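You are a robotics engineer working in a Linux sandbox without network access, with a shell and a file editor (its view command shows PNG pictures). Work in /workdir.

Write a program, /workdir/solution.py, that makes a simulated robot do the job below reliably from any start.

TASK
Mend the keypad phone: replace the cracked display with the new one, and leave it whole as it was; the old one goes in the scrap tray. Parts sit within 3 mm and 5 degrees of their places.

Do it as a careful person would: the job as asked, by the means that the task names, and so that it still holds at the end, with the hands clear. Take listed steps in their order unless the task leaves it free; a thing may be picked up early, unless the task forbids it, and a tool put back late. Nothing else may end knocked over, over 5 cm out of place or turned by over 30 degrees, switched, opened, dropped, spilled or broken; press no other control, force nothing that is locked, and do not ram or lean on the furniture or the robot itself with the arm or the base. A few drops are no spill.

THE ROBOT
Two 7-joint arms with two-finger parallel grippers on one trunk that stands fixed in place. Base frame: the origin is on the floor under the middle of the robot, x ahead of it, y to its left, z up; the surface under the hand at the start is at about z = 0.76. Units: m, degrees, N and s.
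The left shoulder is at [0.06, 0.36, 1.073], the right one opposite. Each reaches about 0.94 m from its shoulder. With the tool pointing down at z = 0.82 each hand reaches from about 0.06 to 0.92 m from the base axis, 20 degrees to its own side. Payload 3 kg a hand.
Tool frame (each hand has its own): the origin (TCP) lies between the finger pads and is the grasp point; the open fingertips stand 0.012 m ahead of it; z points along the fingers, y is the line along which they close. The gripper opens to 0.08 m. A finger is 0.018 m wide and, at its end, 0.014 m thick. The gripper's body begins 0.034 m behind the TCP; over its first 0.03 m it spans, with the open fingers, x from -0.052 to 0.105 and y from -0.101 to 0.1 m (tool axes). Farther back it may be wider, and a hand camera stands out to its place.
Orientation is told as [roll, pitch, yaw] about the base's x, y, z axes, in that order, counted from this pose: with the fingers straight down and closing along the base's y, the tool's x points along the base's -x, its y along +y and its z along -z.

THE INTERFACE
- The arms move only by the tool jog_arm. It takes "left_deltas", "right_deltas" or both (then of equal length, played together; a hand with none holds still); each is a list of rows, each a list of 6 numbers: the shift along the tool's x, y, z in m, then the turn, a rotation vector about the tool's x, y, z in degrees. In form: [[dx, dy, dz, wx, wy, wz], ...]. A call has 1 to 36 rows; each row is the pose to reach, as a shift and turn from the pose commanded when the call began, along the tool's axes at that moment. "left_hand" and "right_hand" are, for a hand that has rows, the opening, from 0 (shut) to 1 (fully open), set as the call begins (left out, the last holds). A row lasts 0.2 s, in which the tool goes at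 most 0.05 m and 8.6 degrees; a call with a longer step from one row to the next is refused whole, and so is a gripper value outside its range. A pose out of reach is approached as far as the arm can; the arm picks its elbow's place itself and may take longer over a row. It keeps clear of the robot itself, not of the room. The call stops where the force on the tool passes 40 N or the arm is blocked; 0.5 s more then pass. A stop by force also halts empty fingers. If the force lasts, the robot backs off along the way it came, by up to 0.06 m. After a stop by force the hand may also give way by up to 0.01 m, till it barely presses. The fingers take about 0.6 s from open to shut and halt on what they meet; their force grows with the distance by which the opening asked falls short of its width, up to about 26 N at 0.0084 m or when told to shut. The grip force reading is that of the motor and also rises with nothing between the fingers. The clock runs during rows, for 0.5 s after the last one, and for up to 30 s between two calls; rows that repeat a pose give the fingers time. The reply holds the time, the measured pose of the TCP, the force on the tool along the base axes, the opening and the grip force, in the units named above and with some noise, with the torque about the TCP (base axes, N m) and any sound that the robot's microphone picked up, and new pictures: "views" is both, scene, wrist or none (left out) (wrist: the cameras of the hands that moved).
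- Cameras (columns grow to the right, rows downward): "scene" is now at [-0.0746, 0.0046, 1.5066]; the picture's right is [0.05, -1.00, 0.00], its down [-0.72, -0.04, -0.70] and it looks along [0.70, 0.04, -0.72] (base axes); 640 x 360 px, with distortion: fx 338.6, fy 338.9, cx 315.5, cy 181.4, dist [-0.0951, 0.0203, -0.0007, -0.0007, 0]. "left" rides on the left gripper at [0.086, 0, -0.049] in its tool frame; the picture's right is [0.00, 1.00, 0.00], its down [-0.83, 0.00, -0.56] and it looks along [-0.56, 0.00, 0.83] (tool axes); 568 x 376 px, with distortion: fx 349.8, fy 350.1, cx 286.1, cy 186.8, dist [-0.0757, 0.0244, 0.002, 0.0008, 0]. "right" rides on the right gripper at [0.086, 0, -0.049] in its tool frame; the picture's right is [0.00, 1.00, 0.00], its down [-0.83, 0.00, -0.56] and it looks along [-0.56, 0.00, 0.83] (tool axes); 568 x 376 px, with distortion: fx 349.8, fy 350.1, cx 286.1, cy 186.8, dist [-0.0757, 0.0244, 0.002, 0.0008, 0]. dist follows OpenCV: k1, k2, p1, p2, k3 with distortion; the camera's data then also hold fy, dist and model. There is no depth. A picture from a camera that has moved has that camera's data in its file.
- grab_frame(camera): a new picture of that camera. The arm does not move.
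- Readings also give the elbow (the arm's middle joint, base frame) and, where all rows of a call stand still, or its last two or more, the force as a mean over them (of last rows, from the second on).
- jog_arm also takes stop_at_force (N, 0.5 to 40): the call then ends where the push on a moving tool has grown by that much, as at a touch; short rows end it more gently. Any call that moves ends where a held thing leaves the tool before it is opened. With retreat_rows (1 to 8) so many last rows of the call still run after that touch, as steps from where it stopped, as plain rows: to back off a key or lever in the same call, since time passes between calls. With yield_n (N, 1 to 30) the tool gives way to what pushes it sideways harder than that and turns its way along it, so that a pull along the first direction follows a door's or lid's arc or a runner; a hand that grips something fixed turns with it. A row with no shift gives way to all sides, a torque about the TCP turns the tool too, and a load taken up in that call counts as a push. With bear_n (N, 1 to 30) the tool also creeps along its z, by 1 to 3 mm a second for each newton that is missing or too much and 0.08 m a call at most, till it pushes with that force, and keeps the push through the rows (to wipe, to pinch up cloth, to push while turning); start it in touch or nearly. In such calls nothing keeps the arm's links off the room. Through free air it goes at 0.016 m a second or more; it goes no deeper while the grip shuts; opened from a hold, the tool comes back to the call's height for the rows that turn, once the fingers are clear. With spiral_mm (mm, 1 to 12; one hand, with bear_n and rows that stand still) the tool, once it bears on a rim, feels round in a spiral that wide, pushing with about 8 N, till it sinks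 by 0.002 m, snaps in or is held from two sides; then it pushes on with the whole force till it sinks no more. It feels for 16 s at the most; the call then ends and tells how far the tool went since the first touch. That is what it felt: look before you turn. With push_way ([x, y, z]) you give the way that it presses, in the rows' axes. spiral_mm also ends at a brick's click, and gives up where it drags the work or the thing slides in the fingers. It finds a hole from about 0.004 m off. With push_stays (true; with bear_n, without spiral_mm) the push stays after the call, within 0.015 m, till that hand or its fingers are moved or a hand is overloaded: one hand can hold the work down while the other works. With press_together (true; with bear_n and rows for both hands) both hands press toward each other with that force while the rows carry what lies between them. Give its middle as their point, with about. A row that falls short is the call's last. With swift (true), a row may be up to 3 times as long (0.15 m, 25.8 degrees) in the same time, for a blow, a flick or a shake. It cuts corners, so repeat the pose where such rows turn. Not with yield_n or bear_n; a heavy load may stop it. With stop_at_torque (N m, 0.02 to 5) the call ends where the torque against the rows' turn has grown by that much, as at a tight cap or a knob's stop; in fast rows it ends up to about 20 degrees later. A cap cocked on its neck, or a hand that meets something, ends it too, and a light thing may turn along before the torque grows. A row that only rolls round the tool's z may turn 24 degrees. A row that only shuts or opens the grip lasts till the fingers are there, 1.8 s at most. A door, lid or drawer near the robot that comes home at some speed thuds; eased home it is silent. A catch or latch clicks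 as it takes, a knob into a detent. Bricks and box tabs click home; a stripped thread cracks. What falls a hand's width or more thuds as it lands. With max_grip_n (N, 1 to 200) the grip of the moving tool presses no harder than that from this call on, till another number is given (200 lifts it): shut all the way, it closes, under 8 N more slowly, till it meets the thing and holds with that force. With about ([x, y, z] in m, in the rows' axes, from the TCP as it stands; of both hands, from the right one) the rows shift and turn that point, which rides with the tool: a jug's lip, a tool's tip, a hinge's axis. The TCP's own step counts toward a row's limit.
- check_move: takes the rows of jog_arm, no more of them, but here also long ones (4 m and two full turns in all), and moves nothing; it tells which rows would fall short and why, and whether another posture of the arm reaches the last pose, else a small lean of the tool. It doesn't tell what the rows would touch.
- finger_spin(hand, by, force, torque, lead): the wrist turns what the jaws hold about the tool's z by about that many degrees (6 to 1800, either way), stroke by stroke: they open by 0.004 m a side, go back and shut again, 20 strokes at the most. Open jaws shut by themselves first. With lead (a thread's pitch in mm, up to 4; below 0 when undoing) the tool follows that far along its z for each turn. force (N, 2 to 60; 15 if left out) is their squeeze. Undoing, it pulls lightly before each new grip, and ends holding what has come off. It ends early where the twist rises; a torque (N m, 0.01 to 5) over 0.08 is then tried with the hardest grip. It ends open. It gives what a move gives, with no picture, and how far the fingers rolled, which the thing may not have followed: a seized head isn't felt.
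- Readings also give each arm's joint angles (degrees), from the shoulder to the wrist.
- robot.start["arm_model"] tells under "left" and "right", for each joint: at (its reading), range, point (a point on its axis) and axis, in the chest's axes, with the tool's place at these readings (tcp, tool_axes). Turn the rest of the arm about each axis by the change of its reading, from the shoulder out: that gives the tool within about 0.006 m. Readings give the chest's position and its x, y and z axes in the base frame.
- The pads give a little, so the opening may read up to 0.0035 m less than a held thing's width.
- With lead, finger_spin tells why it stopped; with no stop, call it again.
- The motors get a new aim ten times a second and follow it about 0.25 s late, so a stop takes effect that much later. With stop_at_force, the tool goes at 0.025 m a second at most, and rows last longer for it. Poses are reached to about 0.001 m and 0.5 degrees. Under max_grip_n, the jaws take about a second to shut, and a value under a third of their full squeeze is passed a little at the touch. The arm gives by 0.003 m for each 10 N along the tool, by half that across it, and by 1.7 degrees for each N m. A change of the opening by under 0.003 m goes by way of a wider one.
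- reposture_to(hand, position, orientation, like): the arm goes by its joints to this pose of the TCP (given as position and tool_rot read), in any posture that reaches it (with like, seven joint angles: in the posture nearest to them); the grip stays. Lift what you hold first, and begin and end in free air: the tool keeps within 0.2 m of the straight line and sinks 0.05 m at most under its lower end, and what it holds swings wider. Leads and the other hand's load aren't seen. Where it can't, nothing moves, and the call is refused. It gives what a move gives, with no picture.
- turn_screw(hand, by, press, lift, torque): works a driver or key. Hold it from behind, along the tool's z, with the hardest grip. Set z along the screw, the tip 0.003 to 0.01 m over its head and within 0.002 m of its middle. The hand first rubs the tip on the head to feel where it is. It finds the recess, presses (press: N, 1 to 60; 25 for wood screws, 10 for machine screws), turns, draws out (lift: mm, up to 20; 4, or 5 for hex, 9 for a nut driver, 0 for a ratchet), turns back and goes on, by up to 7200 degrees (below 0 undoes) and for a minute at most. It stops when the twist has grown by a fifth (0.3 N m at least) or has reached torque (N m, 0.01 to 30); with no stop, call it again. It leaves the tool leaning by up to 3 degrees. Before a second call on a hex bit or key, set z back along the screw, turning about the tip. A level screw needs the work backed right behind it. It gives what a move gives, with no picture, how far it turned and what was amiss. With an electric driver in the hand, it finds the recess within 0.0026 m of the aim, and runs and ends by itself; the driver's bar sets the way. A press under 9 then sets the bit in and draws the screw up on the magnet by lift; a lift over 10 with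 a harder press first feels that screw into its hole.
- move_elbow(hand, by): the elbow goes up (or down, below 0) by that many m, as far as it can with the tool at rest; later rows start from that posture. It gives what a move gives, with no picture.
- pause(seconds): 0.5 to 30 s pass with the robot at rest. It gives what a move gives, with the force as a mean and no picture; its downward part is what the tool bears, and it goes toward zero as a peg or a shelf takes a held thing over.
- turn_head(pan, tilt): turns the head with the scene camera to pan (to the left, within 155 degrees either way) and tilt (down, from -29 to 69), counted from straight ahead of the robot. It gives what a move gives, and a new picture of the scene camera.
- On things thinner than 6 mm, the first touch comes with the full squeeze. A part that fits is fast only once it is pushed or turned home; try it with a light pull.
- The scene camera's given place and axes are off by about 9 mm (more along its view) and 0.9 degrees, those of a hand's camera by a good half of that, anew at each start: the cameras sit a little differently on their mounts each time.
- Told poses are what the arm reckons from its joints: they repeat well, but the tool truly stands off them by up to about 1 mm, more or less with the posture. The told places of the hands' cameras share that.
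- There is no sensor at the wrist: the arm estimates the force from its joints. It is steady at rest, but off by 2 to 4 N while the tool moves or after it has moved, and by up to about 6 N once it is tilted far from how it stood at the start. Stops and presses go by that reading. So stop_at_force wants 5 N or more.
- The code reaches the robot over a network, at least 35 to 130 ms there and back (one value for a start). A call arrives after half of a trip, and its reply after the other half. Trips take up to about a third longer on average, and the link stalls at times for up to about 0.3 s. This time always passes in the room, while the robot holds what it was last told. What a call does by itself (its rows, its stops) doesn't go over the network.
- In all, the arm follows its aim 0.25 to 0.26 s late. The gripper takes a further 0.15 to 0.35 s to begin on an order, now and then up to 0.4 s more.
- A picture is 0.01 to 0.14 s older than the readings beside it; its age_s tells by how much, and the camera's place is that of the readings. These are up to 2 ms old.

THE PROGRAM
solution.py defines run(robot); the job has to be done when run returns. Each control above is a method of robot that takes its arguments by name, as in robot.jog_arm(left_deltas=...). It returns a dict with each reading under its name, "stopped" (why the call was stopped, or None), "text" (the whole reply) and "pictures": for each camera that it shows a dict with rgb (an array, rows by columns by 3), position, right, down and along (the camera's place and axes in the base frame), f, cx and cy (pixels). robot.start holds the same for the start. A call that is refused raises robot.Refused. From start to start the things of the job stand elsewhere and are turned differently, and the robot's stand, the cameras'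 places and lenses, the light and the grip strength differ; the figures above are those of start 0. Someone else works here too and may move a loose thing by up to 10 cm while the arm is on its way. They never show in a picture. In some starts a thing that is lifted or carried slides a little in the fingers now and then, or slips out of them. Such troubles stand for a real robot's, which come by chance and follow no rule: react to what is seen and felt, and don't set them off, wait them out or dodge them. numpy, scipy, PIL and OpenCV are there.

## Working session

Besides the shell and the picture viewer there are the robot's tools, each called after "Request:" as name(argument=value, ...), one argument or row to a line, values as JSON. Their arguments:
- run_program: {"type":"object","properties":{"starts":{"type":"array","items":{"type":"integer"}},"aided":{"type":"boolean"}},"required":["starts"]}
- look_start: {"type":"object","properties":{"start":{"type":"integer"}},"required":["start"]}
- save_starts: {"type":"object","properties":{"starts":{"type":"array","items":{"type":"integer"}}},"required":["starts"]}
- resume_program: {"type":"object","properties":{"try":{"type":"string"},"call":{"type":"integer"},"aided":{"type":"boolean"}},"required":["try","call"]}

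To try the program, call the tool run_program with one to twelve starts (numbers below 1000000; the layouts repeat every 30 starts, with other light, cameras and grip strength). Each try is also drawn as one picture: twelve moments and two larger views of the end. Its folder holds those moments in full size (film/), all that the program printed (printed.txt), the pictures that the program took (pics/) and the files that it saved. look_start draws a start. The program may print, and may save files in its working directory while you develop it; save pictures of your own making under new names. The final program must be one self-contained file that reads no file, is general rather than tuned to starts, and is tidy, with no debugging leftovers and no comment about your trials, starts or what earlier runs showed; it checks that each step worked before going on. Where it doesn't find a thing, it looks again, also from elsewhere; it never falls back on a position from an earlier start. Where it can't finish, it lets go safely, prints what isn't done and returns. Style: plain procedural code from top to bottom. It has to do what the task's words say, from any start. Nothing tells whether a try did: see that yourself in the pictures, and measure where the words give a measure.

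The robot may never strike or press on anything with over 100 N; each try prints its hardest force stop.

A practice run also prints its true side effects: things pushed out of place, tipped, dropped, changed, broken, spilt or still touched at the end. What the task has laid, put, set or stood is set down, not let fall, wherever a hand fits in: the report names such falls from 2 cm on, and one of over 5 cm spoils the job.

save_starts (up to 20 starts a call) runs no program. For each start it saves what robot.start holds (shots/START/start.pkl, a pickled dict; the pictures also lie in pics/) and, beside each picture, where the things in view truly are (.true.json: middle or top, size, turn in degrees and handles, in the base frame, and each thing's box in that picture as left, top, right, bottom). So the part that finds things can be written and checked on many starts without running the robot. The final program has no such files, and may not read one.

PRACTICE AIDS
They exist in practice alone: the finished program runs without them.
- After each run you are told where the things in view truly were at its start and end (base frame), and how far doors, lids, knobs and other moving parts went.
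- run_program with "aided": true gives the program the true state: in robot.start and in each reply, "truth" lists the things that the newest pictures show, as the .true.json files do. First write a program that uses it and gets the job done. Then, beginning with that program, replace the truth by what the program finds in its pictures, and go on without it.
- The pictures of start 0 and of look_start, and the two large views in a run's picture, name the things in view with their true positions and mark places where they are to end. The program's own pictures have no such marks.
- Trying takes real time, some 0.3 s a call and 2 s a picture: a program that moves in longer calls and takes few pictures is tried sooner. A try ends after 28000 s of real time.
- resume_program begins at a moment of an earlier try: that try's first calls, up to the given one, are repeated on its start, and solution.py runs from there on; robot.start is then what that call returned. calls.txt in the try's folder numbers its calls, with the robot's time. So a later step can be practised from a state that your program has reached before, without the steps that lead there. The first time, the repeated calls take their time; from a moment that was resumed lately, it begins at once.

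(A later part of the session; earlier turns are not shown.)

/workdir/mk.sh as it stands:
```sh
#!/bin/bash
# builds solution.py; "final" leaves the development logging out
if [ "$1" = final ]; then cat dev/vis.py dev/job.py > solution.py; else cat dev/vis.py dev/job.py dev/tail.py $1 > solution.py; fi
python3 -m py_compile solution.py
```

```bash
cd /workdir; sed -n 420,843p dev/job.py
```

```text
    for dx, dy, distance in ((0, 0, 0.24), (0.07, 0, 0.22), (0, -0.14, 0.28), (0, 0.14, 0.28), (-0.04, 0, 0.3),
                             (-0.1, 0, 0.22), (0, -0.28, 0.28), (0, 0.28, 0.28)):
        point = np.r_[guess[:2, 3] + (dx, dy), BENCH]
        hand = "left" if point[1] > -0.2 else "right"
        place = find_anywhere(job, look_at(job, hand, point, distance), name, guess)
        if place is not None:
            view = look_at(job, "left" if place[1, 3] > -0.2 else "right", place[:3, 3], 0.19)
            place = find_near(job, view, name, place, least=FAIR)
        if place is not None:
            job.places[name] = place
            return
    raise GiveUp(f"the {name} was not found")


def confirm(job, view, name, reach=0.012):
    """Notes where a thing is now: about where it was, or else wherever a search finds it. Tells which."""
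    place = find_near(job, view, name, job.places[name], reach)
    if place is None:
        search(job, name, job.places[name])
    else:
        job.places[name] = place
    return place is not None


def inspect(job, hand, name, lean):
    """Looks at a part from just above, with the fingers open for it. Tells if it was about where it had been."""
    for _ in range(3):
        guess = job.places[name]
        travel(job, hand, over(grip_pose(name, guess, lean)), opening=PARTS[name].width + 0.012)
        if not confirm(job, look(job, hand, name), name):
            return False
        if apart(job.places[name], guess) < 0.003:
            break
    return True


# ------------------------------------------------------------------ handling


def check_held(job, hand, name):
    """Makes sure that the part is still between the fingers, else finds where it fell."""
    if gap(job, hand) < PARTS[name].width - 0.012:
        guess, job.hold = measured(job, hand) @ job.hold, None
        rise(job, hand, 0.04)
        search(job, name, guess)
        raise Retry("it slipped out of the fingers")


def see_held(job, hand, name):
    """Measures how the part sits between the fingers, where it may slide and turn."""
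    view = look(job, hand, name)
    check_held(job, hand, name)
    model, tool = SHAPES[name], measured(job, hand)
    guess = tool @ job.hold
    middles = apply(level(guess), grid(span(0.008, 0.001), [0], np.arange(-0.014, 0.005, 0.001)))
    turns = [shifted(guess, *-guess[:3, 3]) @ pose(pitch=pitch) for pitch in span(16, 4)]
    places = [guess] + likely_places(view, model, middles, turns, 2, 3)
    share, place = best_fit(view, model, places, (0.003, 0.001, 0.003, 0.5, 3, 1), 0.3)[0]
    turn = change(guess, place)[4]
    if abs(turn) < 1.5:
        place = best_fit(view, model, [place @ pose(pitch=-turn)], (0.003, 0.001, 0.003, 0.5, 0.05, 1))[0][1]
    if share > 0.4:
        job.hold = inv(tool) @ place
    job.places[name] = tool @ job.hold
    return view


def slide_to_room(job, name):
    """The short slide, with no climb in it, that gives the fingers room beside a part and keeps it on free bench."""
    place, model, bench = job.places[name], SHAPES[name], job.places["holder"][2, 3]
    underside = apply(base(name, place), grid(span(model.high[0], 0.004), span(model.high[1], 0.004), [0.002]))

    def cost(step):
        swept = np.concatenate([underside + fraction * step for fraction in (0.25, 0.5, 0.75, 1)])
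        end = shifted(place, *step)
        x, y = in_holder(job, end)[:2, 3]
        barred = x + model.low[0] < STRIP[0, 0] or (y > 0.08 and x + model.high[0] > STRIP[1, 0])
        return (4 * np.mean(ground(job, name, swept) > swept[:, 2]) + barred + norm(step) + 0.6 * step[0]
                + np.sqrt(np.mean(heights_under(job, name, end, 0.006) > bench)))
    return min((apply(pose(yaw=way), (length, 0, 0)) for way, length in grid(span(165, 15), (0.02, 0.04, 0.06, 0.09))),
               key=cost)


def drag(job, hand, name, lean, step):
    """Draws a part along, with the shut fingers on its top."""
    tips = shifted(centre(name, job.places[name]), *(0.005 * step / norm(step)))
    tool = tips @ pose(pitch=-lean) @ DOWN @ pose(z=-0.012)
    travel(job, hand, over(tool), opening=0)
    move(job, hand, shifted(tool, z=0.022), step=0.02, stop_at_force=8)
    move(job, hand, shifted(tool, z=-0.01), step=0.003, stop_at_force=5)
    move(job, hand, shifted(job.aims[hand], *step), step=0.002, bear_n=4, stop_at_force=12)


def lift_by_ends(job, hand, name, lean, step):
    """Lifts a part that stands on one side over to another place, with the fingers on its two ends."""
    place, model = job.places[name], SHAPES[name]
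    half = np.ptp(apply(inv(level(place)) @ place, model.corners)[:, 0]) / 2
    fingertips = grid(np.outer((-1, 1), half + np.arange(0.002, 0.022, 0.004)).ravel(), span(0.011, 0.0055), [0])
    choices = []
    for across in span(model.high[1], 0.002):
        tips = centre(name, place @ pose(y=across))
        raised = max(ground(job, name, apply(tips, fingertips)).max() + 0.002 - tips[2, 3], -0.006)
        choices.append((raised + 0.05 * abs(across), shifted(tips, z=raised)))
    tool = min(choices, key=lambda choice: choice[0])[1] @ pose(pitch=-lean) @ pose(yaw=90) @ DOWN @ pose(z=-0.012)
    travel(job, hand, over(tool), opening=2 * half + 0.012)
    move(job, hand, tool, step=0.003, stop_at_force=6)
    set_fingers(job, hand, 0)
    if gap(job, hand) > half and move(job, hand, shifted(tool, z=0.02), shifted(tool, *step[:2], 0.02), step=0.008):
        move(job, hand, shifted(job.aims[hand], z=-0.05), step=0.002, stop_at_force=5)
    set_fingers(job, hand, 2 * half + 0.012)


def make_room(job, hand, name, lean):
    """Moves a part that cannot be gripped by its sides to a better place."""
    place, step = job.places[name], slide_to_room(job, name)
    steep = abs(angles(place)[0]) > 33 and name != "front shell"
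    (lift_by_ends if steep else drag)(job, hand, name, lean, step)
    move(job, hand, over(job.aims[hand]))
    search(job, name, shifted(place, *step))


def roomiest_grip(job, name, lean):
    """The tool's pose for a part: at its middle, or as far along it as gives the fingertips room."""
    place, half = job.places[name], PARTS[name].width / 2
    tips = grid(span(0.012, 0.004), np.outer((-1, 1), half + np.arange(0.002, 0.022, 0.004)).ravel(), [0.012])
    most = 0 if at_home(job, name, place) else np.clip(SHAPES[name].high[0] - 0.01, 0, 0.02)

    def crowding(along):
        points = apply(grip_pose(name, place @ pose(along), lean), tips)
        return max((ground(job, name, points) - points[:, 2]).max(), 0.001) + 0.05 * abs(along)
    return grip_pose(name, place @ pose(min(span(most, 0.004), key=crowding)), lean)


def shut_on(job, hand, name):
    """Shuts the fingers, and tells if they meet something as wide as the part. If not, they are left open.

    Where they meet something wider they try a little higher, and where they meet less, a little lower.
    """
    for _ in range(3):
        set_fingers(job, hand, 0)
        surplus = gap(job, hand) - PARTS[name].width
        if -0.004 < surplus < 0.002:
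            return True
        set_fingers(job, hand, PARTS[name].width + 0.012)
        move(job, hand, shifted(job.aims[hand], z=0.0008 * np.sign(surplus)), step=0.001, stop_at_force=6)
    return False


def grasp(job, hand, name, lean):
    """Comes down beside a part, looks at it once more and shuts the fingers. Tells if they have it."""
    place, grip = job.places[name], roomiest_grip(job, name, lean)
    move(job, hand, shifted(grip, z=0.022 + sag(name, place)), step=0.02)
    move(job, hand, shifted(grip, z=0.007), step=0.015, stop_at_force=8)
    closer = find_near(job, look(job, hand, name), name, place, 0.005, [tipped(place)])
    fast = PARTS[name].snaps and at_home(job, name, place)
    if closer is not None:
        job.places[name] = place = closer
    elif not fast:
        search(job, name, place)
        raise Retry("it was moved while the hand came down")
    if fast and "bumper" in name:
        job.ends.setdefault(name, place[:3, 3])
    grip = roomiest_grip(job, name, lean)
    move(job, hand, grip, step=0.002, stop_at_force=6)
    slack = SHAPES[name].high[2] / 2 + 0.012 * abs(base(name, place)[2, 0])
    if measured(job, hand)[2, 3] - grip[2, 3] > slack or not shut_on(job, hand, name):
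        return False
    job.hold = inv(measured(job, hand)) @ place
    job.hold[1, 3] = 0
    return True


def pick(job, hand, name, lean):
    """Grips a part and lifts it clear. One that lies too awkwardly is first moved to a better place."""
    if not inspect(job, hand, name, lean):
        raise Retry("it was not where it had been")
    if abs(angles(job.places[name])[0]) > 14 or not grasp(job, hand, name, lean):
        move(job, hand, over(job.aims[hand]), step=0.015)
        if inspect(job, hand, name, lean) and not at_home(job, name, job.places[name]):
            make_room(job, hand, name, lean)
        raise Retry("the fingers got no hold of it")
    job.fitted.discard(name)
    place = job.places[name]
    height = heights_under(job, name, place, 0.004).max() + CLEARANCE + sag(name, place) - place[2, 3]
    rise(job, hand, 0.006, step=0.003)
    rise(job, hand, max(height, PARTS[name].carried) - 0.006, step=0.01)
    see_held(job, hand, name)


def stand_up(job, hand, name):
    """Turns a tipped part back by a quarter turn. For one end of it the hand leans out over the edge of the bench."""
    place = job.places[name]
    middle, outboard = centre(name, place), pose(0.001, 0, 0.0035, pitch=-60) @ DOWN @ pose(z=-0.012)
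    first, last = (middle @ pose(pitch=turn) @ outboard for turn in ((0, 85) if tipped(place) < 0 else (85, 0)))
    upright = shifted(middle, z=0.07) @ DOWN
    travel(job, hand, upright, opening=PARTS[name].width + 0.012)
    if (move(job, hand, shifted(first, z=0.04), shifted(first, z=0.015))
            and move(job, hand, shifted(first, z=0.002), step=0.002, stop_at_force=8)):
        move(job, hand, first, step=0.001, stop_at_force=6)
        if shut_on(job, hand, name) and move(job, hand, shifted(first, z=0.015), shifted(last, z=0.015), step=0.01):
            move(job, hand, shifted(last, z=-0.005), step=0.002, stop_at_force=5)
    set_fingers(job, hand, PARTS[name].width + 0.009)
    move(job, hand, shifted(job.aims[hand], z=0.04), upright, step=0.015)
    search(job, name, middle)


def resting(job, name, goal):
    """How the held part can stand on a place: aslant, on its lowest edge, if the hand would have to lean too far."""
    roll, pitch, yaw = angles(goal @ inv(job.hold) @ DOWN)
    place = turned(np.clip(roll, -3, 3), np.clip(pitch, -16, 8), yaw) @ DOWN @ job.hold
    place[:3, 3] = goal[:3, 3]
    return shifted(place, z=sag(name, place) - sag(name, goal))


def carry(job, hand, name, goal):
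    """Carries the held part to just over a place, low but clear of all on the way, and looks at it there."""
    poses = way(job, job.aims[hand] @ job.hold, resting(job, name, goal), 0.025)
    floor = job.places["holder"][2, 3] + PARTS[name].carried
    heights = np.array([max(heights_under(job, name, place, 0.006).max() + CLEARANCE, floor) + sag(name, place)
                        for place in poses])
    for k, place in enumerate(poses):
        place[2, 3] = heights[max(k - 1, 0):k + 2].max()
    arrived = move(job, hand, *(place @ inv(job.hold) for place in poses), step=0.03)
    check_held(job, hand, name)
    if not arrived:
        raise Retry("the arm was stopped on its way")
    return see_held(job, hand, name)


def lower(job, hand, name, goal, force=5):
    """Lowers the held part till it touches. Gives how far over its goal it then stands."""
    goal = resting(job, name, goal)
    move(job, hand, shifted(goal @ inv(job.hold), z=-0.006), step=0.002, stop_at_force=force)
    check_held(job, hand, name)
    return (measured(job, hand) @ job.hold)[2, 3] - goal[2, 3]


def release(job, hand, name):
    """Lets go of the part, rises, and sees where it has stayed."""
    job.places[name], job.hold = squared(measured(job, hand) @ job.hold), None
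    set_fingers(job, hand, PARTS[name].width + 0.009)
    move(job, hand, over(job.aims[hand]), step=0.015)
    view = look(job, hand, name)
    confirm(job, view, name, 0.006)
    return view


def set_down(job, hand, name, spot):
    """Lowers the held part onto a place and lets go. A touch that comes early is tried once more, harder."""
    if lower(job, hand, name, spot) > 0.003:
        lower(job, hand, name, spot, 8)
    return release(job, hand, name)


def lay_on_bench(job, hand, name):
    """Sets the held part down on bare bench: at the edge, if it has tipped over and is to be stood up."""
    pitch = tipped(DOWN @ job.hold)
    spot = bench_spot(job, hand, name, pitch != 0) @ lying(name, pitch)
    carry(job, hand, name, spot)
    set_down(job, hand, name, spot)


def lay_in_tray(job, hand, name):
    """Sets the held part down in the tray, if that is still there."""
    view = carry(job, hand, name, tray_spot(job))
    view.screens = [(job.places[name], SHAPES[name].solids), view.screens[-1]]
    tray = find_near(job, view, "tray", job.places["tray"])
    if tray is None:
        lay_on_bench(job, hand, name)
        search(job, "tray", job.places["tray"])
        raise Retry("the tray was not where it had been")
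    job.places["tray"] = tray
    move(job, hand, shifted(resting(job, name, tray_spot(job)), z=0.018) @ inv(job.hold))
    view = set_down(job, hand, name, tray_spot(job))
    view.screens = [view.screens[-1]]
    confirm(job, view, "tray")


def fit(job, hand, name):
    """Lowers the held part into its seat and presses it home, shifting it a little each time it catches.

    A bumper goes down just clear of the phone's end and is then drawn against it.
    """
    seat, details = seat_of(job, name), PARTS[name]
    carry(job, hand, name, seat)
    above = job.places[name][2, 3] - seat[2, 3]
    for dx, dy in ((0, 0), (0, 0), (0, 0.0005), (0, -0.0005), (0.0007, 0), (-0.0007, 0)):
        goal = seat @ pose(dx + 0.0012 * details.end, dy + 0.0002 * details.end)
        if tilt(resting(job, name, goal)) > 2 or abs(job.hold[0, 3]) > 0.009:
            raise Retry("it sits badly in the fingers")
        for _ in range(3):
            move(job, hand, shifted(goal, z=above) @ inv(job.hold), step=0.01)
            settle(job, hand)
            if apart(measured(job, hand) @ job.hold, shifted(goal, z=above)) < 0.0005:
                break
        job.heard = ""
        if lower(job, hand, name, goal) < 0.004 and "snap" not in job.heard:
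            move(job, hand, shifted(job.aims[hand], *(-0.0012 * details.end * seat[:2, 0]), -0.003), step=0.001)
            rise(job, hand, 0.0025)
        see_held(job, hand, name)
        height = job.places[name][2, 3] - seat[2, 3]
        if job.heard.rfind("snap") > job.heard.rfind("pop") if details.snaps else height < 0.0011:
            job.fitted.add(name)
            release(job, hand, name)
            return
        rise(job, hand, max(above - height, 0.003), step=0.005)
        see_held(job, hand, name)
        if "pop" in job.heard:
            raise Retry("it caught, and a catch let go")
    raise Retry("it did not go into its seat")


def bring(job, name, goal):
    """Takes a part to its goal, or first to its spot on the bench where one move won't do."""
    source, choices = job.places[name], []
    if tipped(source) and matches(bench_spot(job, "left", name, True), base(name, source), 0.012, 0.03, 0.005, 15, 10):
        stand_up(job, "left", name)
        return
    if goal == "seat" and tilt(source) < 5:
        choices += [("left", seat_of(job, name), fit)]
    if goal == "tray" and tilt(source) < 5:
        choices += [(hand, tray_spot(job), lay_in_tray) for hand in SHOULDERS]
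    for hand, target, put in choices + [(hand, source, lay_on_bench) for hand in SHOULDERS]:
        lean = least_lean(hand, name, source, target)
        if lean is not None:
            job.holding = hand, name
            pick(job, hand, name, lean)
            put(job, hand, name)
            return
    raise GiveUp(f"the {name} is out of reach")


def is_done(job, name, goal):
    """Whether a part, as last seen, lies at its goal: its seat, the tray, its spot or anywhere on the bench."""
    place = job.places[name]
    if goal == "seat":
        return name in job.fitted and matches(seat_of(job, name), place, 0.002, 0.0013, 0.0015, 2.5, 2.5)
    if goal == "tray":
        return matches(job.places["tray"], place, 0.032, 0.036, 0.008, 5, 180)
    if goal == "spot":
        return matches(bench_spot(job, "left", name, False), place, 0.03, 0.03, 0.008, 5, 45)
    return in_holder(job, place)[2, 3] < 0.015 and tilt(place) < 5


def steps_to_mend(job, name):
    """Inspects the parts that show under this one, or on the whole phone. Gives the steps that put them right."""
    shown = PARTS[name].below if name in PARTS else COVERS[2::-1]
    for k, other in enumerate(shown):
        inspect(job, "left", other, least_lean("left", other, job.places[other]) or 0)
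        if not is_done(job, other, "seat"):
            print(f"{other}: it has left its seat")
            return ([(upper, "bench") for upper in reversed(shown[k:])] + [(other, "check")]
                    + [(upper, "seat") for upper in shown[k:]] + [(name, "check")])
    return []


# ------------------------------------------------------------------ the job


def get_ready(job):
    """Calibrates the hands' cameras and finds the phone, the bare bench, the tray and the new display."""
    for hand in PARKED:
        move(job, hand, PARKED[hand])
    for hand in PARKED:
        if not any(calibrate(job, hand) for _ in range(2)):
            raise GiveUp(f"the {hand} camera does not show its fingertips")
    find_holder(job)
    holder = job.places["holder"]
    for name in COVERS + ["cracked display"]:
        job.places[name] = holder @ PARTS[name].seat
    survey(job)
    search(job, "tray", holder @ pose(-0.1, -0.15))
    search(job, "new display", holder @ pose(-0.05, -0.13))
    job.places["rest"] = shifted(level(job.places["new display"]), z=-0.014)


def work(job, steps):
    """Works through the steps. After a mishap on the way in, the parts below are checked before they are covered."""
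    for _ in range(90):
        if not steps:
            return
        name, goal = steps[0]
        try:
            if job.hold is not None:
                lay_on_bench(job, *job.holding)
            elif goal == "check":
                steps[:1] = steps_to_mend(job, name)
            elif is_done(job, name, goal):
                print("done: {} to its {}".format(*steps.pop(0)))
            else:
                bring(job, name, goal)
        except Retry as trouble:
            print(f"{name}: {trouble}")
            if goal == "seat":
                steps[:0] = [(name, "bench"), (name, "check")]
    raise GiveUp("too many steps went wrong")


def clear_hands(job):
    """Sets down what is still held, right where it is, and takes both hands away from the bench."""
    if job.hold is not None:
        hand = job.holding[0]
        move(job, hand, shifted(job.aims[hand], z=-0.07), step=0.004, stop_at_force=5)
        set_fingers(job, hand, gap(job, hand) + 0.01)
    for hand in PARKED:
        if apart(job.aims[hand], PARKED[hand]) > 0.05:
            rise(job, hand, 0.04)
            move(job, hand, *way(job, job.aims[hand], PARKED[hand], 0.04), step=0.045)


def run(robot):
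    job = SimpleNamespace(robot=robot, reply=robot.start, heard="", hold=None, holding=None, aims={}, tips={},
                          mounts={hand: MOUNT for hand in PARKED}, places={}, ends={}, fitted=set())
    job.aims = {hand: measured(job, hand) for hand in PARKED}
    steps = [(name, "spot") for name in COVERS] + [("cracked display", "tray"), ("new display", "seat")]
    steps += [(name, "seat") for name in reversed(COVERS)] + [("phone", "check")]
    try:
        get_ready(job)
        work(job, steps)
        print("The phone is mended and whole, and the cracked display is in the scrap tray.")
    except (GiveUp, Retry, robot.Refused) as trouble:
        print(f"stopped: {trouble}")
        print("not done: " + ", ".join(f"{name} ({goal})" for name, goal in steps))
    clear_hands(job)
```

```bash
cd /workdir; cat dev/tail.py; cat dev/drop.py; cat dev/x2.py; cat tr.sh; ls runs | tail -30; df -h . | tail -1
```

```text
# ======== development logging
import pickle, time, traceback, builtins, sys
LOG=[]; CUR={}; TXT=[]; TRUE={}
def dprint(*a):
    TXT.append(f"[{CUR.get('n',0)} t{CUR.get('t')} p{len(LOG)-1}] "+' '.join(map(str,a)))
print=dprint
def fmt(T): return 'None' if T is None else str(np.round(np.r_[T[:3,3]*1000,angles(T)],1).tolist())
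def truepose(name):
    t=TRUE.get({'bezel':'steel bezel','tray':'scrap tray','holder':'front shell'}.get(name,name))
    if not t: return ''
    T=pose(*t['centre'][:2],t['foot_top_z'][0],yaw=t['yaw']+90)@pose(0.004 if name=='bezel' else 0)
    return f"TRUE {np.round(T[:3,3]*1000,0).tolist()} yaw {t['yaw']+90} tilt {t['tilt']}"
class Proxy:
    def __init__(s,r): s._r=r; s.start=r.start; s.Refused=r.Refused; s.note(r.start,'start')
    def note(s,r,what,kw={}):
        CUR['t']=r.get('time_s')
        for t in r.get('truth') or []: TRUE[t['name']]=t
        stack=[f.name for f in traceback.extract_stack() if f.name in FUNCS]
        if r.get('pictures'):
            j=CUR.get('job')
            LOG.append(dict(n=CUR.get('n',0),stack=stack,name=CUR.get('name'),reply={k:v for k,v in r.items() if k not in('text','arm_model')},
                            places=dict(j.places) if j else {},mounts=dict(j.mounts) if j else {},hold=j.hold if j else None,fits=[]))
        st=r.get('stopped') or ''; tx=r.get('text','')
        extra=[l for l in tx.split('\n') if l.startswith('heard') or 'reach' in l or 'short' in l]
        if (st and 'as much as was asked' not in st) or extra: dprint('   *','/'.join(stack[-3:]),'' if 'as much as' in st else st[:90],extra)
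        h='right' if 'right_deltas' in kw else 'left'
        if h+'_position' in r: CALLS.append(f"{CUR.get('n',0)} t{r['time_s']} {'/'.join(stack)} {h} {r[h+'_position']} {r[h+'_tool_rot']} F{r[h+'_wrist_force']} gap {r[h+'_finger_gap']} {'TOUCH' if 'as much' in st else st[:60]} {extra or ''}")
    def __getattr__(s,k):
        def f(**kw):
            r=getattr(s._r,k)(**kw); CUR['n']=CUR.get('n',0)+1; s.note(r,k,kw); return r
        return f
CALLS=[]
FUNCS={k for k,v in list(globals().items()) if callable(v) and getattr(v,'__module__',None)==run.__module__ and k not in('run','jog','move','settle','look','work','rise','Proxy','dprint','fmt','truepose')}
def wrap(fname,after):
    g=globals()[fname]
    def w(*a,**k):
        out=g(*a,**k); after(out,*a,**k); return out
    globals()[fname]=w
_jog=jog
def jog(job,*a,**k): CUR['job']=job; return _jog(job,*a,**k)
_bring=bring
def bring(job,name,goal): CUR['name']=name; dprint('=====',name,goal); return _bring(job,name,goal)
_inspect=inspect
def inspect(job,hand,name,lean): CUR['name']=name; return _inspect(job,hand,name,lean)
def _bf(out,view,model,places,spread,wanted=0):
    CUR['prev']=CUR.get('share'); CUR['share']=[round(float(s),2) for s,_ in out[:4]]
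    if LOG and out: LOG[-1]['fits'].append(([n for n,m in SHAPES.items() if m is model][0],out[0][0],out[0][1]))
wrap('best_fit',_bf)
wrap('recognise',lambda out,job,view,name,places,wanted=0: CUR.update(rec=(round(float(out[0]),2),CUR['share'][:3])))
wrap('find_near',lambda out,job,view,name,guess,reach=0,pitches=0,least=0: dprint('  near',name,fmt(out),CUR.get('rec'),truepose(name)))
wrap('find_anywhere',lambda out,job,view,name,guess: dprint('  anywhere',name,fmt(out),CUR.get('rec'),truepose(name)))
wrap('see_held',lambda out,job,hand,name: dprint('  held',name,fmt(inv(DOWN)@job.hold),CUR['share'],'at',fmt(job.places[name]),truepose(name)))
wrap('calibrate',lambda out,job,hand: dprint('  mount',hand,fmt(inv(MOUNT)@job.mounts[hand]),out))
wrap('find_holder',lambda out,job: dprint('  holder',fmt(job.places['holder']),truepose('holder'),'mount',fmt(inv(MOUNT)@job.mounts['left'])))
wrap('bench_spot',lambda out,job,hand,name,at_edge: dprint('  spot',np.round(in_holder(job,out)[:2,3],3).tolist(),len(job.clutter)))
wrap('slide_to_room',lambda out,job,name: dprint('  slide',name,np.round(out*1000).tolist(),'from',fmt(in_holder(job,job.places[name]))))
wrap('lift_by_ends',lambda out,job,hand,name,lean,step: dprint('  lifted by ends',name))
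wrap('stand_up',lambda out,job,hand,name: dprint('  stood up',name,fmt(job.places[name]),truepose(name)))
def _rg(out,job,name,lean):
    d=(inv(job.places[name])@out@pose(z=0.012))[0,3]
    if abs(d)>0.003 and not tipped(job.places[name]): dprint('  grip along',round(d*1000))
wrap('roomiest_grip',_rg)
wrap('lower',lambda out,job,hand,name,goal,force=5: dprint('  lower',name,out and round(out*1000,1)))
def _isdone(out,job,name,goal):
    if goal=='seat' and name in job.fitted: dprint('  seated?',name,out,np.round(change(seat_of(job,name),job.places[name])*[1e3,1e3,1e3,1,1,1],1).tolist())
wrap('is_done',_isdone)
_run=run
def run(robot):
    t=time.process_time()
    try: _run(Proxy(robot))
    except Exception: dprint('EXCEPTION',traceback.format_exc())
    j=CUR.get('job')
    for e in LOG:
        for p in e['reply']['pictures'].values(): p['rgb']=cv2.imencode('.png',p['rgb'])[1]
    pickle.dump(dict(log=LOG,clutter=getattr(j,'clutter',None),ends=j.ends),open('log2.pkl','wb'))
    open('trace.txt','w').write('\n'.join(TXT)+'\n'); open('moves.txt','w').write('\n'.join(CALLS)+'\n')
    builtins.print('cpu',round(time.process_time()-t),'t',CUR['t'],'OK' if any('is mended' in l for l in TXT) else 'FAIL',[l.split('] ',1)[1][-70:] for l in TXT if 'stopped:' in l or 'EXCEPTION' in l or ': it ' in l or 'fingers got' in l or 'tray was' in l][:8])

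# ---- dev only: lets parts fall on the way, to exercise the recovery
import random
_carry=carry; DROP={}
def carry(job,hand,name,goal):
    if not DROP:
        rng=random.Random(int(abs(job.robot.start['left_position'][0])*1e5)+int(job.mounts['left'][0,3]*1e7)+SEED)
        DROP['rng']=rng; DROP['n']=-1; DROP['plan']=set(rng.sample(DROP_FROM,DROP_N)); DROP['seen']={}
    key=(name,'in' if 'cracked display' in job.places and is_done(job,'cracked display','tray') and name!='cracked display' else 'out')
    if key in DROP['plan']:
        DROP['plan'].discard(key)
        poses = way(job, job.aims[hand] @ job.hold, resting(job, name, goal), 0.025)
        floor = job.places["holder"][2, 3] + PARTS[name].carried
        heights = np.array([max(heights_under(job, name, place, 0.006).max() + CLEARANCE, floor) + sag(name, place) for place in poses])
        for k, place in enumerate(poses): place[2, 3] = heights[max(k - 1, 0):k + 2].max()
        near=[k for k,p in enumerate(poses[:-1]) if apart(p,job.places['holder'])<0.17]
        k=max(DROP['rng'].choice(near)-2,0); at=between(poses[k],poses[k+1],DROP['rng'].random())
        move(job, hand, *(place @ inv(job.hold) for place in poses[:k+1]+[at]), step=0.03)
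        check_held(job,hand,name)
        dprint('TESTDROP',key,fmt(in_holder(job,at)))
        rest=[p@inv(job.hold) for p in poses[k+1:k+6]]
        set_fingers(job,hand,PARTS[name].width+0.012) if DROP['rng'].random()<0.3 else jog(job,hand,rest,opening=PARTS[name].width+0.012)
        rise(job,hand,0.02); set_fingers(job,hand,0.01)
        check_held(job,hand,name)
    return _carry(job,hand,name,goal)
SEED=2; DROP_N=3
DROP_FROM=[(n,w) for n in COVERS for w in ('in','out')]+[('cracked display','out'),('new display','in')]
#!/bin/bash
# short digest of a run folder's trace: troubles only
for d in "$@"; do echo "## $d"; grep -E "None|: it |: the |stopped:|not done|EXCEPTION|Error|False|passed its|left the tool|out of reach|thud|falls short|blocked" $d/trace.txt | cut -c1-200 | head -${N:-14}; done
017_start11
017_start14
017_start15
017_start16
017_start18
017_start7
018_start19
018_start20
018_start21
018_start22
018_start23
018_start24
018_start25
018_start26
019_start19
019_start20
019_start25
019_start27
019_start28
019_start29
020_start30
020_start31
020_start32
020_start33
020_start34
020_start35
020_start36
020_start37
020_start38
020_start39
/dev/vda        252G  5.7G   76G   8% /
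```

```bash
cd /workdir; ./mk.sh final; awk 'length>120' solution.py | wc -l; python3 -m pyflakes solution.py 2>&1 | head; grep -nE "open\(|pickle|truth|import " solution.py; cp solution.py dev/final_v4.py; md5sum solution.py
```

```text
0
python3.13: No module named pyflakes
11:from itertools import product
12:from types import SimpleNamespace
14:import cv2
15:import numpy as np
16:from numpy.linalg import inv, norm
17:from scipy.spatial.transform import Rotation
9ff473c633946de37601b221e6a9f4ab  solution.py
```

Request:
run_program(
  starts=[100,101,102,103,104,105,106,107,108,109],
)

```text
start 100: the program ran to its end; ended at 405 s after 264 calls; force stops 0; side effects: none; picture: runs/021_start100/film.png
truly, at the start (base frame, m): new display middle [0.644, -0.03, 0.776], turned -89.0 degrees; steel bezel middle [0.762, 0.145, 0.794], turned -90.0 degrees; keypad middle [0.71, 0.145, 0.796], turned -90.0 degrees; phone chassis middle [0.74, 0.145, 0.786], turned -90.0 degrees; front shell middle [0.74, 0.145, 0.794], turned -90.0 degrees; torch bumper middle [0.801, 0.145, 0.795], turned -90.0 degrees; plain bumper middle [0.678, 0.145, 0.794], turned -90.0 degrees; cracked display middle [0.766, 0.145, 0.793], turned -90.0 degrees; scrap top [0.575, 0.155, 0.764], turned -157.0 degrees; charging plug middle [0.723, -0.23, 0.763], turned -90.0 degrees; charging cable middle [0.691, -0.313, 0.763]; display rest middle [0.644, -0.03, 0.766], turned -89.0 degrees; phone with a flat battery middle [0.85, -0.16, 0.764], turned 90.0 degrees; spare battery middle [0.865, -0.09, 0.763], turned -90.0 degrees; scrap tray middle [0.575, 0.155, 0.77], turned -157.0 degrees; leaflet middle [0.793, 0.421, 0.862], turned -95.0 degrees
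truly, at the end (base frame, m): new display middle [0.766, 0.145, 0.793], turned -90.0 degrees; steel bezel middle [0.762, 0.145, 0.794], turned -90.0 degrees; keypad middle [0.71, 0.144, 0.796], turned -90.0 degrees; front shell middle [0.74, 0.145, 0.794], turned -90.0 degrees; torch bumper middle [0.801, 0.145, 0.795], turned -90.0 degrees; plain bumper middle [0.678, 0.145, 0.794], turned -90.0 degrees; cracked display middle [0.576, 0.155, 0.766], turned -67.0 degrees; scrap top [0.575, 0.155, 0.764], turned -157.0 degrees; charging cable middle [0.691, -0.313, 0.763]; scrap tray middle [0.575, 0.155, 0.77], turned -157.0 degrees; leaflet middle [0.793, 0.421, 0.862], turned -95.0 degrees; charging plug middle [0.723, -0.23, 0.763], turned -90.0 degrees; bench charger middle [0.79, -0.46, 0.777], turned -90.0 degrees
done: plain bumper to its spot
done: torch bumper to its spot
done: front shell to its spot
done: keypad to its spot
done: bezel to its spot
done: cracked display to its tray
done: new display to its seat
done: bezel to its seat
done: keypad to its seat
done: front shell to its seat
done: torch bumper to its seat
done: plain bumper to its seat
The phone is mended and whole, and the cracked display is in the scrap tray.

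start 101: the program ran to its end; ended at 397 s after 262 calls; force stops 0; side effects: none; picture: runs/021_start101/film.png
truly, at the start (base frame, m): new display middle [0.765, -0.039, 0.776], turned -87.0 degrees; steel bezel middle [0.762, 0.095, 0.794], turned -90.0 degrees; keypad middle [0.71, 0.095, 0.796], turned -90.0 degrees; phone chassis middle [0.74, 0.095, 0.786], turned -90.0 degrees; front shell middle [0.74, 0.095, 0.794], turned -90.0 degrees; torch bumper middle [0.801, 0.095, 0.795], turned -90.0 degrees; plain bumper middle [0.678, 0.095, 0.794], turned -90.0 degrees; cracked display middle [0.766, 0.095, 0.793], turned -90.0 degrees; scrap top [0.617, -0.104, 0.764], turned -116.0 degrees; leaflet middle [0.78, 0.503, 0.862], turned -93.0 degrees; charging plug middle [0.723, -0.28, 0.763], turned -90.0 degrees; charging cable middle [0.691, -0.363, 0.763]; scrap tray middle [0.617, -0.104, 0.77], turned -116.0 degrees; display rest middle [0.765, -0.039, 0.766], turned -87.0 degrees; phone with a flat battery middle [0.85, -0.21, 0.764], turned 90.0 degrees
truly, at the end (base frame, m): new display middle [0.766, 0.095, 0.793], turned -90.0 degrees; steel bezel middle [0.762, 0.095, 0.794], turned -90.0 degrees; keypad middle [0.71, 0.095, 0.796], turned -90.0 degrees; front shell middle [0.74, 0.095, 0.794], turned -90.0 degrees; torch bumper middle [0.801, 0.095, 0.795], turned -90.0 degrees; plain bumper middle [0.678, 0.095, 0.794], turned -90.0 degrees; cracked display middle [0.619, -0.105, 0.766], turned -116.0 degrees; scrap top [0.617, -0.104, 0.764], turned -116.0 degrees; charging cable middle [0.691, -0.363, 0.763]; leaflet middle [0.78, 0.503, 0.862], turned -93.0 degrees; charging plug middle [0.723, -0.28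, 0.763], turned -90.0 degrees; scrap tray middle [0.617, -0.104, 0.77], turned -116.0 degrees; bench charger middle [0.79, -0.51, 0.777], turned -90.0 degrees
done: plain bumper to its spot
done: torch bumper to its spot
done: front shell to its spot
done: keypad to its spot
done: bezel to its spot
done: cracked display to its tray
done: new display to its seat
done: bezel to its seat
done: keypad to its seat
done: front shell to its seat
done: torch bumper to its seat
done: plain bumper to its seat
The phone is mended and whole, and the cracked display is in the scrap tray.

start 102: the program ran to its end; ended at 436 s after 292 calls; force stops 0; side effects: none; picture: runs/021_start102/film.png
truly, at the start (base frame, m): new display middle [0.692, 0.092, 0.776], turned -56.0 degrees; steel bezel middle [0.762, 0.195, 0.794], turned -90.0 degrees; keypad middle [0.71, 0.195, 0.796], turned -90.0 degrees; phone chassis middle [0.74, 0.195, 0.786], turned -90.0 degrees; front shell middle [0.74, 0.195, 0.794], turned -90.0 degrees; torch bumper middle [0.801, 0.195, 0.795], turned -90.0 degrees; plain bumper middle [0.678, 0.195, 0.794], turned -90.0 degrees; cracked display middle [0.766, 0.195, 0.793], turned -90.0 degrees; scrap top [0.62, -0.049, 0.764], turned -92.0 degrees; charging plug middle [0.723, -0.18, 0.763], turned -90.0 degrees; scrap tray middle [0.62, -0.049, 0.77], turned -92.0 degrees; charging cable middle [0.691, -0.263, 0.763]; phone with a flat battery middle [0.85, -0.11, 0.764], turned 90.0 degrees; spare battery middle [0.865, -0.04, 0.763], turned -90.0 degrees; display rest middle [0.692, 0.092, 0.766], turned -56.0 degrees; spare battery middle [0.865, 0.025, 0.763], turned -90.0 degrees
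truly, at the end (base frame, m): new display middle [0.766, 0.195, 0.793], turned -90.0 degrees; keypad middle [0.709, 0.195, 0.796], turned -90.0 degrees; front shell middle [0.74, 0.195, 0.794], turned -90.0 degrees; torch bumper middle [0.801, 0.195, 0.795], turned -90.0 degrees; plain bumper middle [0.678, 0.195, 0.794], turned -90.0 degrees; cracked display middle [0.622, -0.05, 0.766], turned -93.0 degrees; scrap top [0.62, -0.049, 0.764], turned -92.0 degrees; charging cable middle [0.691, -0.263, 0.763]; leaflet middle [0.779, 0.54, 0.862], turned -82.0 degrees; bench charger middle [0.79, -0.41, 0.777], turned -90.0 degrees; charging plug middle [0.723, -0.18, 0.763], turned -90.0 degrees
done: plain bumper to its spot
done: torch bumper to its spot
done: front shell to its spot
done: keypad to its spot
done: bezel to its spot
done: cracked display to its tray
new display: it slipped out of the fingers
done: new display to its bench
done: new display to its seat
done: bezel to its seat
done: keypad to its seat
done: front shell to its seat
done: torch bumper to its seat
done: plain bumper to its seat
The phone is mended and whole, and the cracked display is in the scrap tray.

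start 103: the program ran to its end; ended at 423 s after 288 calls; force stops 0; side effects: none; picture: runs/021_start103/film.png
truly, at the start (base frame, m): new display middle [0.724, 0.041, 0.776], turned -119.0 degrees; steel bezel middle [0.812, 0.145, 0.794], turned -90.0 degrees; keypad middle [0.76, 0.145, 0.796], turned -90.0 degrees; phone chassis middle [0.79, 0.145, 0.786], turned -90.0 degrees; front shell middle [0.79, 0.145, 0.794], turned -90.0 degrees; torch bumper middle [0.851, 0.145, 0.795], turned -90.0 degrees; plain bumper middle [0.728, 0.145, 0.794], turned -90.0 degrees; cracked display middle [0.816, 0.145, 0.793], turned -90.0 degrees; scrap top [0.676, -0.116, 0.764], turned -121.0 degrees; scrap tray middle [0.676, -0.116, 0.77], turned -121.0 degrees; charging plug middle [0.773, -0.23, 0.763], turned -90.0 degrees; leaflet middle [0.835, 0.476, 0.862], turned -79.0 degrees; charging cable middle [0.741, -0.313, 0.763]; display rest middle [0.724, 0.041, 0.766], turned -119.0 degrees; phone with a flat battery middle [0.9, -0.16, 0.764], turned 90.0 degrees
truly, at the end (base frame, m): new display middle [0.815, 0.145, 0.793], turned -90.0 degrees; steel bezel middle [0.812, 0.145, 0.794], turned -90.0 degrees; keypad middle [0.76, 0.145, 0.796], turned -90.0 degrees; front shell middle [0.79, 0.145, 0.794], turned -90.0 degrees; torch bumper middle [0.851, 0.145, 0.795], turned -90.0 degrees; plain bumper middle [0.728, 0.145, 0.794], turned -90.0 degrees; cracked display middle [0.677, -0.116, 0.766], turned -121.0 degrees; scrap top [0.676, -0.116, 0.764], turned -121.0 degrees; charging cable middle [0.741, -0.313, 0.763]; leaflet middle [0.835, 0.476, 0.862], turned -79.0 degrees; scrap tray middle [0.676, -0.116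, 0.77], turned -121.0 degrees; charging plug middle [0.773, -0.23, 0.763], turned -90.0 degrees
done: plain bumper to its spot
done: torch bumper to its spot
done: front shell to its spot
done: keypad to its spot
done: bezel to its spot
done: cracked display to its tray
done: new display to its seat
done: bezel to its seat
done: keypad to its seat
done: front shell to its seat
done: torch bumper to its seat
done: plain bumper to its seat
The phone is mended and whole, and the cracked display is in the scrap tray.

start 104: the program ran to its end; ended at 481 s after 323 calls; force stops 0; side effects: none; picture: runs/021_start104/film.png
truly, at the start (base frame, m): new display middle [0.651, 0.042, 0.776], turned -81.0 degrees; steel bezel middle [0.762, 0.145, 0.794], turned -90.0 degrees; keypad middle [0.71, 0.145, 0.796], turned -90.0 degrees; phone chassis middle [0.74, 0.145, 0.786], turned -90.0 degrees; front shell middle [0.74, 0.145, 0.794], turned -90.0 degrees; torch bumper middle [0.801, 0.145, 0.795], turned -90.0 degrees; plain bumper middle [0.678, 0.145, 0.794], turned -90.0 degrees; cracked display middle [0.766, 0.145, 0.793], turned -90.0 degrees; scrap top [0.653, -0.107, 0.764], turned -75.0 degrees; scrap tray middle [0.653, -0.107, 0.77], turned -75.0 degrees; charging plug middle [0.723, -0.23, 0.763], turned -90.0 degrees; display rest middle [0.651, 0.042, 0.766], turned -81.0 degrees; leaflet middle [0.779, 0.503, 0.862], turned -88.0 degrees; charging cable middle [0.691, -0.313, 0.763]; phone with a flat battery middle [0.85, -0.16, 0.764], turned 90.0 degrees; spare battery middle [0.865, -0.09, 0.763], turned -90.0 degrees
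truly, at the end (base frame, m): new display middle [0.766, 0.145, 0.793], turned -90.0 degrees; steel bezel middle [0.762, 0.145, 0.794], turned -90.0 degrees; keypad middle [0.71, 0.145, 0.796], turned -90.0 degrees; front shell middle [0.74, 0.145, 0.794], turned -90.0 degrees; torch bumper middle [0.801, 0.145, 0.795], turned -90.0 degrees; plain bumper middle [0.678, 0.145, 0.794], turned -90.0 degrees; cracked display middle [0.654, -0.106, 0.766], turned -75.0 degrees; scrap top [0.653, -0.107, 0.764], turned -75.0 degrees; charging cable middle [0.691, -0.313, 0.763]; leaflet middle [0.779, 0.503, 0.862], turned -88.0 degrees; charging plug middle [0.723, -0.23, 0.763], turned -90.0 degrees; bench charger middle [0.79, -0.46, 0.777], turned -90.0 degrees; scrap tray middle [0.653, -0.107, 0.77], turned -75.0 degrees
done: plain bumper to its spot
torch bumper: it slipped out of the fingers
done: torch bumper to its spot
done: front shell to its spot
done: keypad to its spot
done: bezel to its spot
done: cracked display to its tray
done: new display to its seat
bezel: it was moved while the hand came down
done: bezel to its bench
done: bezel to its seat
done: keypad to its seat
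done: front shell to its seat
done: torch bumper to its seat
plain bumper: it slipped out of the fingers
done: plain bumper to its bench
done: plain bumper to its seat
The phone is mended and whole, and the cracked display is in the scrap tray.

start 105: the program ran to its end; ended at 400 s after 272 calls; force stops 0; side effects: none; picture: runs/021_start105/film.png
truly, at the start (base frame, m): new display middle [0.675, 0.011, 0.776], turned -108.0 degrees; steel bezel middle [0.762, 0.145, 0.794], turned -90.0 degrees; keypad middle [0.71, 0.145, 0.796], turned -90.0 degrees; phone chassis middle [0.74, 0.145, 0.786], turned -90.0 degrees; front shell middle [0.74, 0.145, 0.794], turned -90.0 degrees; torch bumper middle [0.801, 0.145, 0.795], turned -90.0 degrees; plain bumper middle [0.678, 0.145, 0.794], turned -90.0 degrees; cracked display middle [0.766, 0.145, 0.793], turned -90.0 degrees; scrap top [0.66, -0.133, 0.764], turned -119.0 degrees; scrap tray middle [0.66, -0.133, 0.77], turned -119.0 degrees; charging plug middle [0.723, -0.23, 0.763], turned -90.0 degrees; display rest middle [0.675, 0.011, 0.766], turned -108.0 degrees; charging cable middle [0.691, -0.313, 0.763]; phone with a flat battery middle [0.85, -0.16, 0.764], turned 90.0 degrees; spare battery middle [0.865, -0.09, 0.763], turned -90.0 degrees; spare battery middle [0.865, -0.025, 0.763], turned -90.0 degrees
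truly, at the end (base frame, m): new display middle [0.765, 0.144, 0.793], turned -90.0 degrees; steel bezel middle [0.762, 0.144, 0.794], turned -90.0 degrees; keypad middle [0.71, 0.145, 0.796], turned -90.0 degrees; front shell middle [0.74, 0.145, 0.794], turned -90.0 degrees; torch bumper middle [0.801, 0.145, 0.795], turned -90.0 degrees; plain bumper middle [0.678, 0.145, 0.794], turned -90.0 degrees; cracked display middle [0.659, -0.133, 0.766], turned -120.0 degrees; scrap top [0.66, -0.133, 0.764], turned -119.0 degrees; charging cable middle [0.691, -0.313, 0.763]; charging plug middle [0.723, -0.23, 0.763], turned -90.0 degrees; leaflet middle [0.798, 0.526, 0.862], turned -89.0 degrees; bench charger middle [0.79, -0.46, 0.777], turned -90.0 degrees; scrap tray middle [0.66, -0.133, 0.77], turned -119.0 degrees
done: plain bumper to its spot
done: torch bumper to its spot
done: front shell to its spot
done: keypad to its spot
done: bezel to its spot
done: cracked display to its tray
done: new display to its seat
done: bezel to its seat
done: keypad to its seat
done: front shell to its seat
done: torch bumper to its seat
done: plain bumper to its seat
The phone is mended and whole, and the cracked display is in the scrap tray.

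start 106: the program ran to its end; ended at 423 s after 288 calls; force stops 0; side effects: none; picture: runs/021_start106/film.png
truly, at the start (base frame, m): new display middle [0.757, 0.015, 0.776], turned -75.0 degrees; steel bezel middle [0.812, 0.145, 0.794], turned -90.0 degrees; keypad middle [0.76, 0.145, 0.796], turned -90.0 degrees; phone chassis middle [0.79, 0.145, 0.786], turned -90.0 degrees; front shell middle [0.79, 0.145, 0.794], turned -90.0 degrees; torch bumper middle [0.851, 0.145, 0.795], turned -90.0 degrees; plain bumper middle [0.728, 0.145, 0.794], turned -90.0 degrees; cracked display middle [0.816, 0.145, 0.793], turned -90.0 degrees; scrap top [0.721, -0.126, 0.764], turned -80.0 degrees; scrap tray middle [0.721, -0.126, 0.77], turned -80.0 degrees; charging cable middle [0.741, -0.313, 0.763]; charging plug middle [0.773, -0.23, 0.763], turned -90.0 degrees; leaflet middle [0.832, 0.48, 0.862], turned -90.0 degrees; display rest middle [0.757, 0.015, 0.766], turned -75.0 degrees
truly, at the end (base frame, m): new display middle [0.816, 0.145, 0.793], turned -90.0 degrees; steel bezel middle [0.812, 0.145, 0.794], turned -90.0 degrees; keypad middle [0.76, 0.145, 0.796], turned -90.0 degrees; front shell middle [0.79, 0.145, 0.794], turned -90.0 degrees; torch bumper middle [0.851, 0.145, 0.795], turned -90.0 degrees; plain bumper middle [0.728, 0.145, 0.794], turned -90.0 degrees; cracked display middle [0.723, -0.126, 0.766], turned -80.0 degrees; scrap top [0.721, -0.126, 0.764], turned -80.0 degrees; charging cable middle [0.741, -0.313, 0.763]; leaflet middle [0.832, 0.48, 0.862], turned -90.0 degrees; charging plug middle [0.773, -0.23, 0.763], turned -90.0 degrees
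done: plain bumper to its spot
done: torch bumper to its spot
done: front shell to its spot
done: keypad to its spot
done: bezel to its spot
done: cracked display to its tray
done: new display to its seat
done: bezel to its seat
done: keypad to its seat
done: front shell to its seat
done: torch bumper to its seat
done: plain bumper to its seat
The phone is mended and whole, and the cracked display is in the scrap tray.

start 107: the program ran to its end; ended at 454 s after 306 calls; force stops 0; side effects: none; picture: runs/021_start107/film.png
truly, at the start (base frame, m): new display middle [0.761, -0.123, 0.776], turned -87.0 degrees; steel bezel middle [0.762, 0.045, 0.794], turned -90.0 degrees; keypad middle [0.71, 0.045, 0.796], turned -90.0 degrees; phone chassis middle [0.74, 0.045, 0.786], turned -90.0 degrees; front shell middle [0.74, 0.045, 0.794], turned -90.0 degrees; torch bumper middle [0.801, 0.045, 0.795], turned -90.0 degrees; plain bumper middle [0.678, 0.045, 0.794], turned -90.0 degrees; cracked display middle [0.766, 0.045, 0.793], turned -90.0 degrees; scrap top [0.618, -0.076, 0.764], turned -23.0 degrees; charging plug middle [0.723, -0.33, 0.763], turned -90.0 degrees; leaflet middle [0.794, 0.459, 0.862], turned -101.0 degrees; scrap tray middle [0.618, -0.076, 0.77], turned -23.0 degrees; charging cable middle [0.691, -0.413, 0.763]; display rest middle [0.761, -0.123, 0.766], turned -87.0 degrees
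truly, at the end (base frame, m): new display middle [0.766, 0.045, 0.793], turned -90.0 degrees; steel bezel middle [0.762, 0.045, 0.794], turned -90.0 degrees; keypad middle [0.709, 0.045, 0.796], turned -90.0 degrees; phone chassis middle [0.74, 0.045, 0.786], turned -90.0 degrees; front shell middle [0.74, 0.045, 0.794], turned -90.0 degrees; torch bumper middle [0.801, 0.045, 0.795], turned -90.0 degrees; plain bumper middle [0.678, 0.045, 0.794], turned -90.0 degrees; cracked display middle [0.619, -0.076, 0.766], turned -113.0 degrees; scrap top [0.618, -0.076, 0.764], turned -23.0 degrees; charging cable middle [0.691, -0.413, 0.763]; charging plug middle [0.723, -0.33, 0.763], turned -90.0 degrees; leaflet middle [0.794, 0.459, 0.862], turned -101.0 degrees; scrap tray middle [0.618, -0.076, 0.77], turned -23.0 degrees; bench charger middle [0.79, -0.56, 0.777], turned -90.0 degrees
done: plain bumper to its spot
done: torch bumper to its spot
done: front shell to its spot
done: keypad to its spot
done: bezel to its spot
done: cracked display to its tray
new display: it slipped out of the fingers
done: new display to its bench
done: new display to its seat
done: bezel to its seat
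done: keypad to its seat
done: front shell to its seat
done: torch bumper to its seat
done: plain bumper to its seat
The phone is mended and whole, and the cracked display is in the scrap tray.

start 108: the program ran to its end; ended at 14 s after 10 calls; force stops 0; side effects: none; picture: runs/021_start108/film.png
truly, at the start (base frame, m): new display middle [0.7, 0.002, 0.776], turned -77.0 degrees; steel bezel middle [0.762, 0.145, 0.794], turned -90.0 degrees; keypad middle [0.71, 0.145, 0.796], turned -90.0 degrees; phone chassis middle [0.74, 0.145, 0.786], turned -90.0 degrees; front shell middle [0.74, 0.145, 0.794], turned -90.0 degrees; torch bumper middle [0.801, 0.145, 0.795], turned -90.0 degrees; plain bumper middle [0.678, 0.145, 0.794], turned -90.0 degrees; cracked display middle [0.766, 0.145, 0.793], turned -90.0 degrees; scrap top [0.699, -0.138, 0.764], turned -88.0 degrees; scrap tray middle [0.699, -0.138, 0.77], turned -88.0 degrees; charging plug middle [0.723, -0.23, 0.763], turned -90.0 degrees; display rest middle [0.7, 0.002, 0.766], turned -77.0 degrees; charging cable middle [0.691, -0.313, 0.763]; phone with a flat battery middle [0.85, -0.16, 0.764], turned 90.0 degrees; spare battery middle [0.865, -0.09, 0.763], turned -90.0 degrees; spare battery middle [0.865, -0.025, 0.763], turned -90.0 degrees
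truly, at the end (base frame, m): new display middle [0.7, 0.002, 0.776], turned -77.0 degrees; keypad middle [0.71, 0.145, 0.796], turned -90.0 degrees; phone chassis middle [0.74, 0.145, 0.786], turned -90.0 degrees; front shell middle [0.74, 0.145, 0.794], turned -90.0 degrees; torch bumper middle [0.801, 0.145, 0.795], turned -90.0 degrees; plain bumper middle [0.678, 0.145, 0.794], turned -90.0 degrees; cracked display middle [0.766, 0.145, 0.793], turned -90.0 degrees; scrap top [0.699, -0.138, 0.764], turned -88.0 degrees; charging cable middle [0.691, -0.313, 0.763]; leaflet middle [0.793, 0.489, 0.862], turned -86.0 degrees; charging plug middle [0.723, -0.23, 0.763], turned -90.0 degrees; bench charger middle [0.79, -0.46, 0.777], turned -90.0 degrees; scrap tray middle [0.699, -0.138, 0.77], turned -88.0 degrees
stopped: the left camera does not show its fingertips
not done: plain bumper (spot), torch bumper (spot), front shell (spot), keypad (spot), bezel (spot), cracked display (tray), new display (seat), bezel (seat), keypad (seat), front shell (seat), torch bumper (seat), plain bumper (seat), phone (check)

start 109: the program ran to its end; ended at 423 s after 278 calls; force stops 0; side effects: none; picture: runs/021_start109/film.png
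truly, at the start (base frame, m): new display middle [0.641, 0.08, 0.776], turned -91.0 degrees; steel bezel middle [0.762, 0.195, 0.794], turned -90.0 degrees; keypad middle [0.71, 0.195, 0.796], turned -90.0 degrees; phone chassis middle [0.74, 0.195, 0.786], turned -90.0 degrees; front shell middle [0.74, 0.195, 0.794], turned -90.0 degrees; torch bumper middle [0.801, 0.195, 0.795], turned -90.0 degrees; plain bumper middle [0.678, 0.195, 0.794], turned -90.0 degrees; cracked display middle [0.766, 0.195, 0.793], turned -90.0 degrees; scrap top [0.661, -0.09, 0.764], turned -70.0 degrees; scrap tray middle [0.661, -0.09, 0.77], turned -70.0 degrees; charging plug middle [0.723, -0.18, 0.763], turned -90.0 degrees; display rest middle [0.641, 0.08, 0.766], turned -91.0 degrees; charging cable middle [0.691, -0.263, 0.763]; phone with a flat battery middle [0.85, -0.11, 0.764], turned 90.0 degrees; leaflet middle [0.792, 0.503, 0.862], turned -80.0 degrees; spare battery middle [0.865, -0.04, 0.763], turned -90.0 degrees
truly, at the end (base frame, m): new display middle [0.766, 0.194, 0.793], turned -90.0 degrees; steel bezel middle [0.763, 0.195, 0.794], turned -90.0 degrees; keypad middle [0.71, 0.195, 0.796], turned -90.0 degrees; front shell middle [0.74, 0.195, 0.794], turned -90.0 degrees; torch bumper middle [0.801, 0.195, 0.795], turned -90.0 degrees; plain bumper middle [0.678, 0.195, 0.794], turned -91.0 degrees; cracked display middle [0.662, -0.089, 0.766], turned -70.0 degrees; scrap top [0.662, -0.09, 0.764], turned -70.0 degrees; charging cable middle [0.691, -0.263, 0.763]; leaflet middle [0.792, 0.503, 0.862], turned -80.0 degrees; bench charger middle [0.79, -0.41, 0.777], turned -90.0 degrees; charging plug middle [0.723, -0.18, 0.763], turned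 -90.0 degrees
done: plain bumper to its spot
done: torch bumper to its spot
done: front shell to its spot
done: keypad to its spot
done: bezel to its spot
done: cracked display to its tray
done: new display to its seat
done: bezel to its seat
done: keypad to its seat
front shell: it was not where it had been
done: front shell to its bench
done: front shell to its seat
done: torch bumper to its seat
done: plain bumper to its seat
The phone is mended and whole, and the cracked display is in the scrap tray.
```

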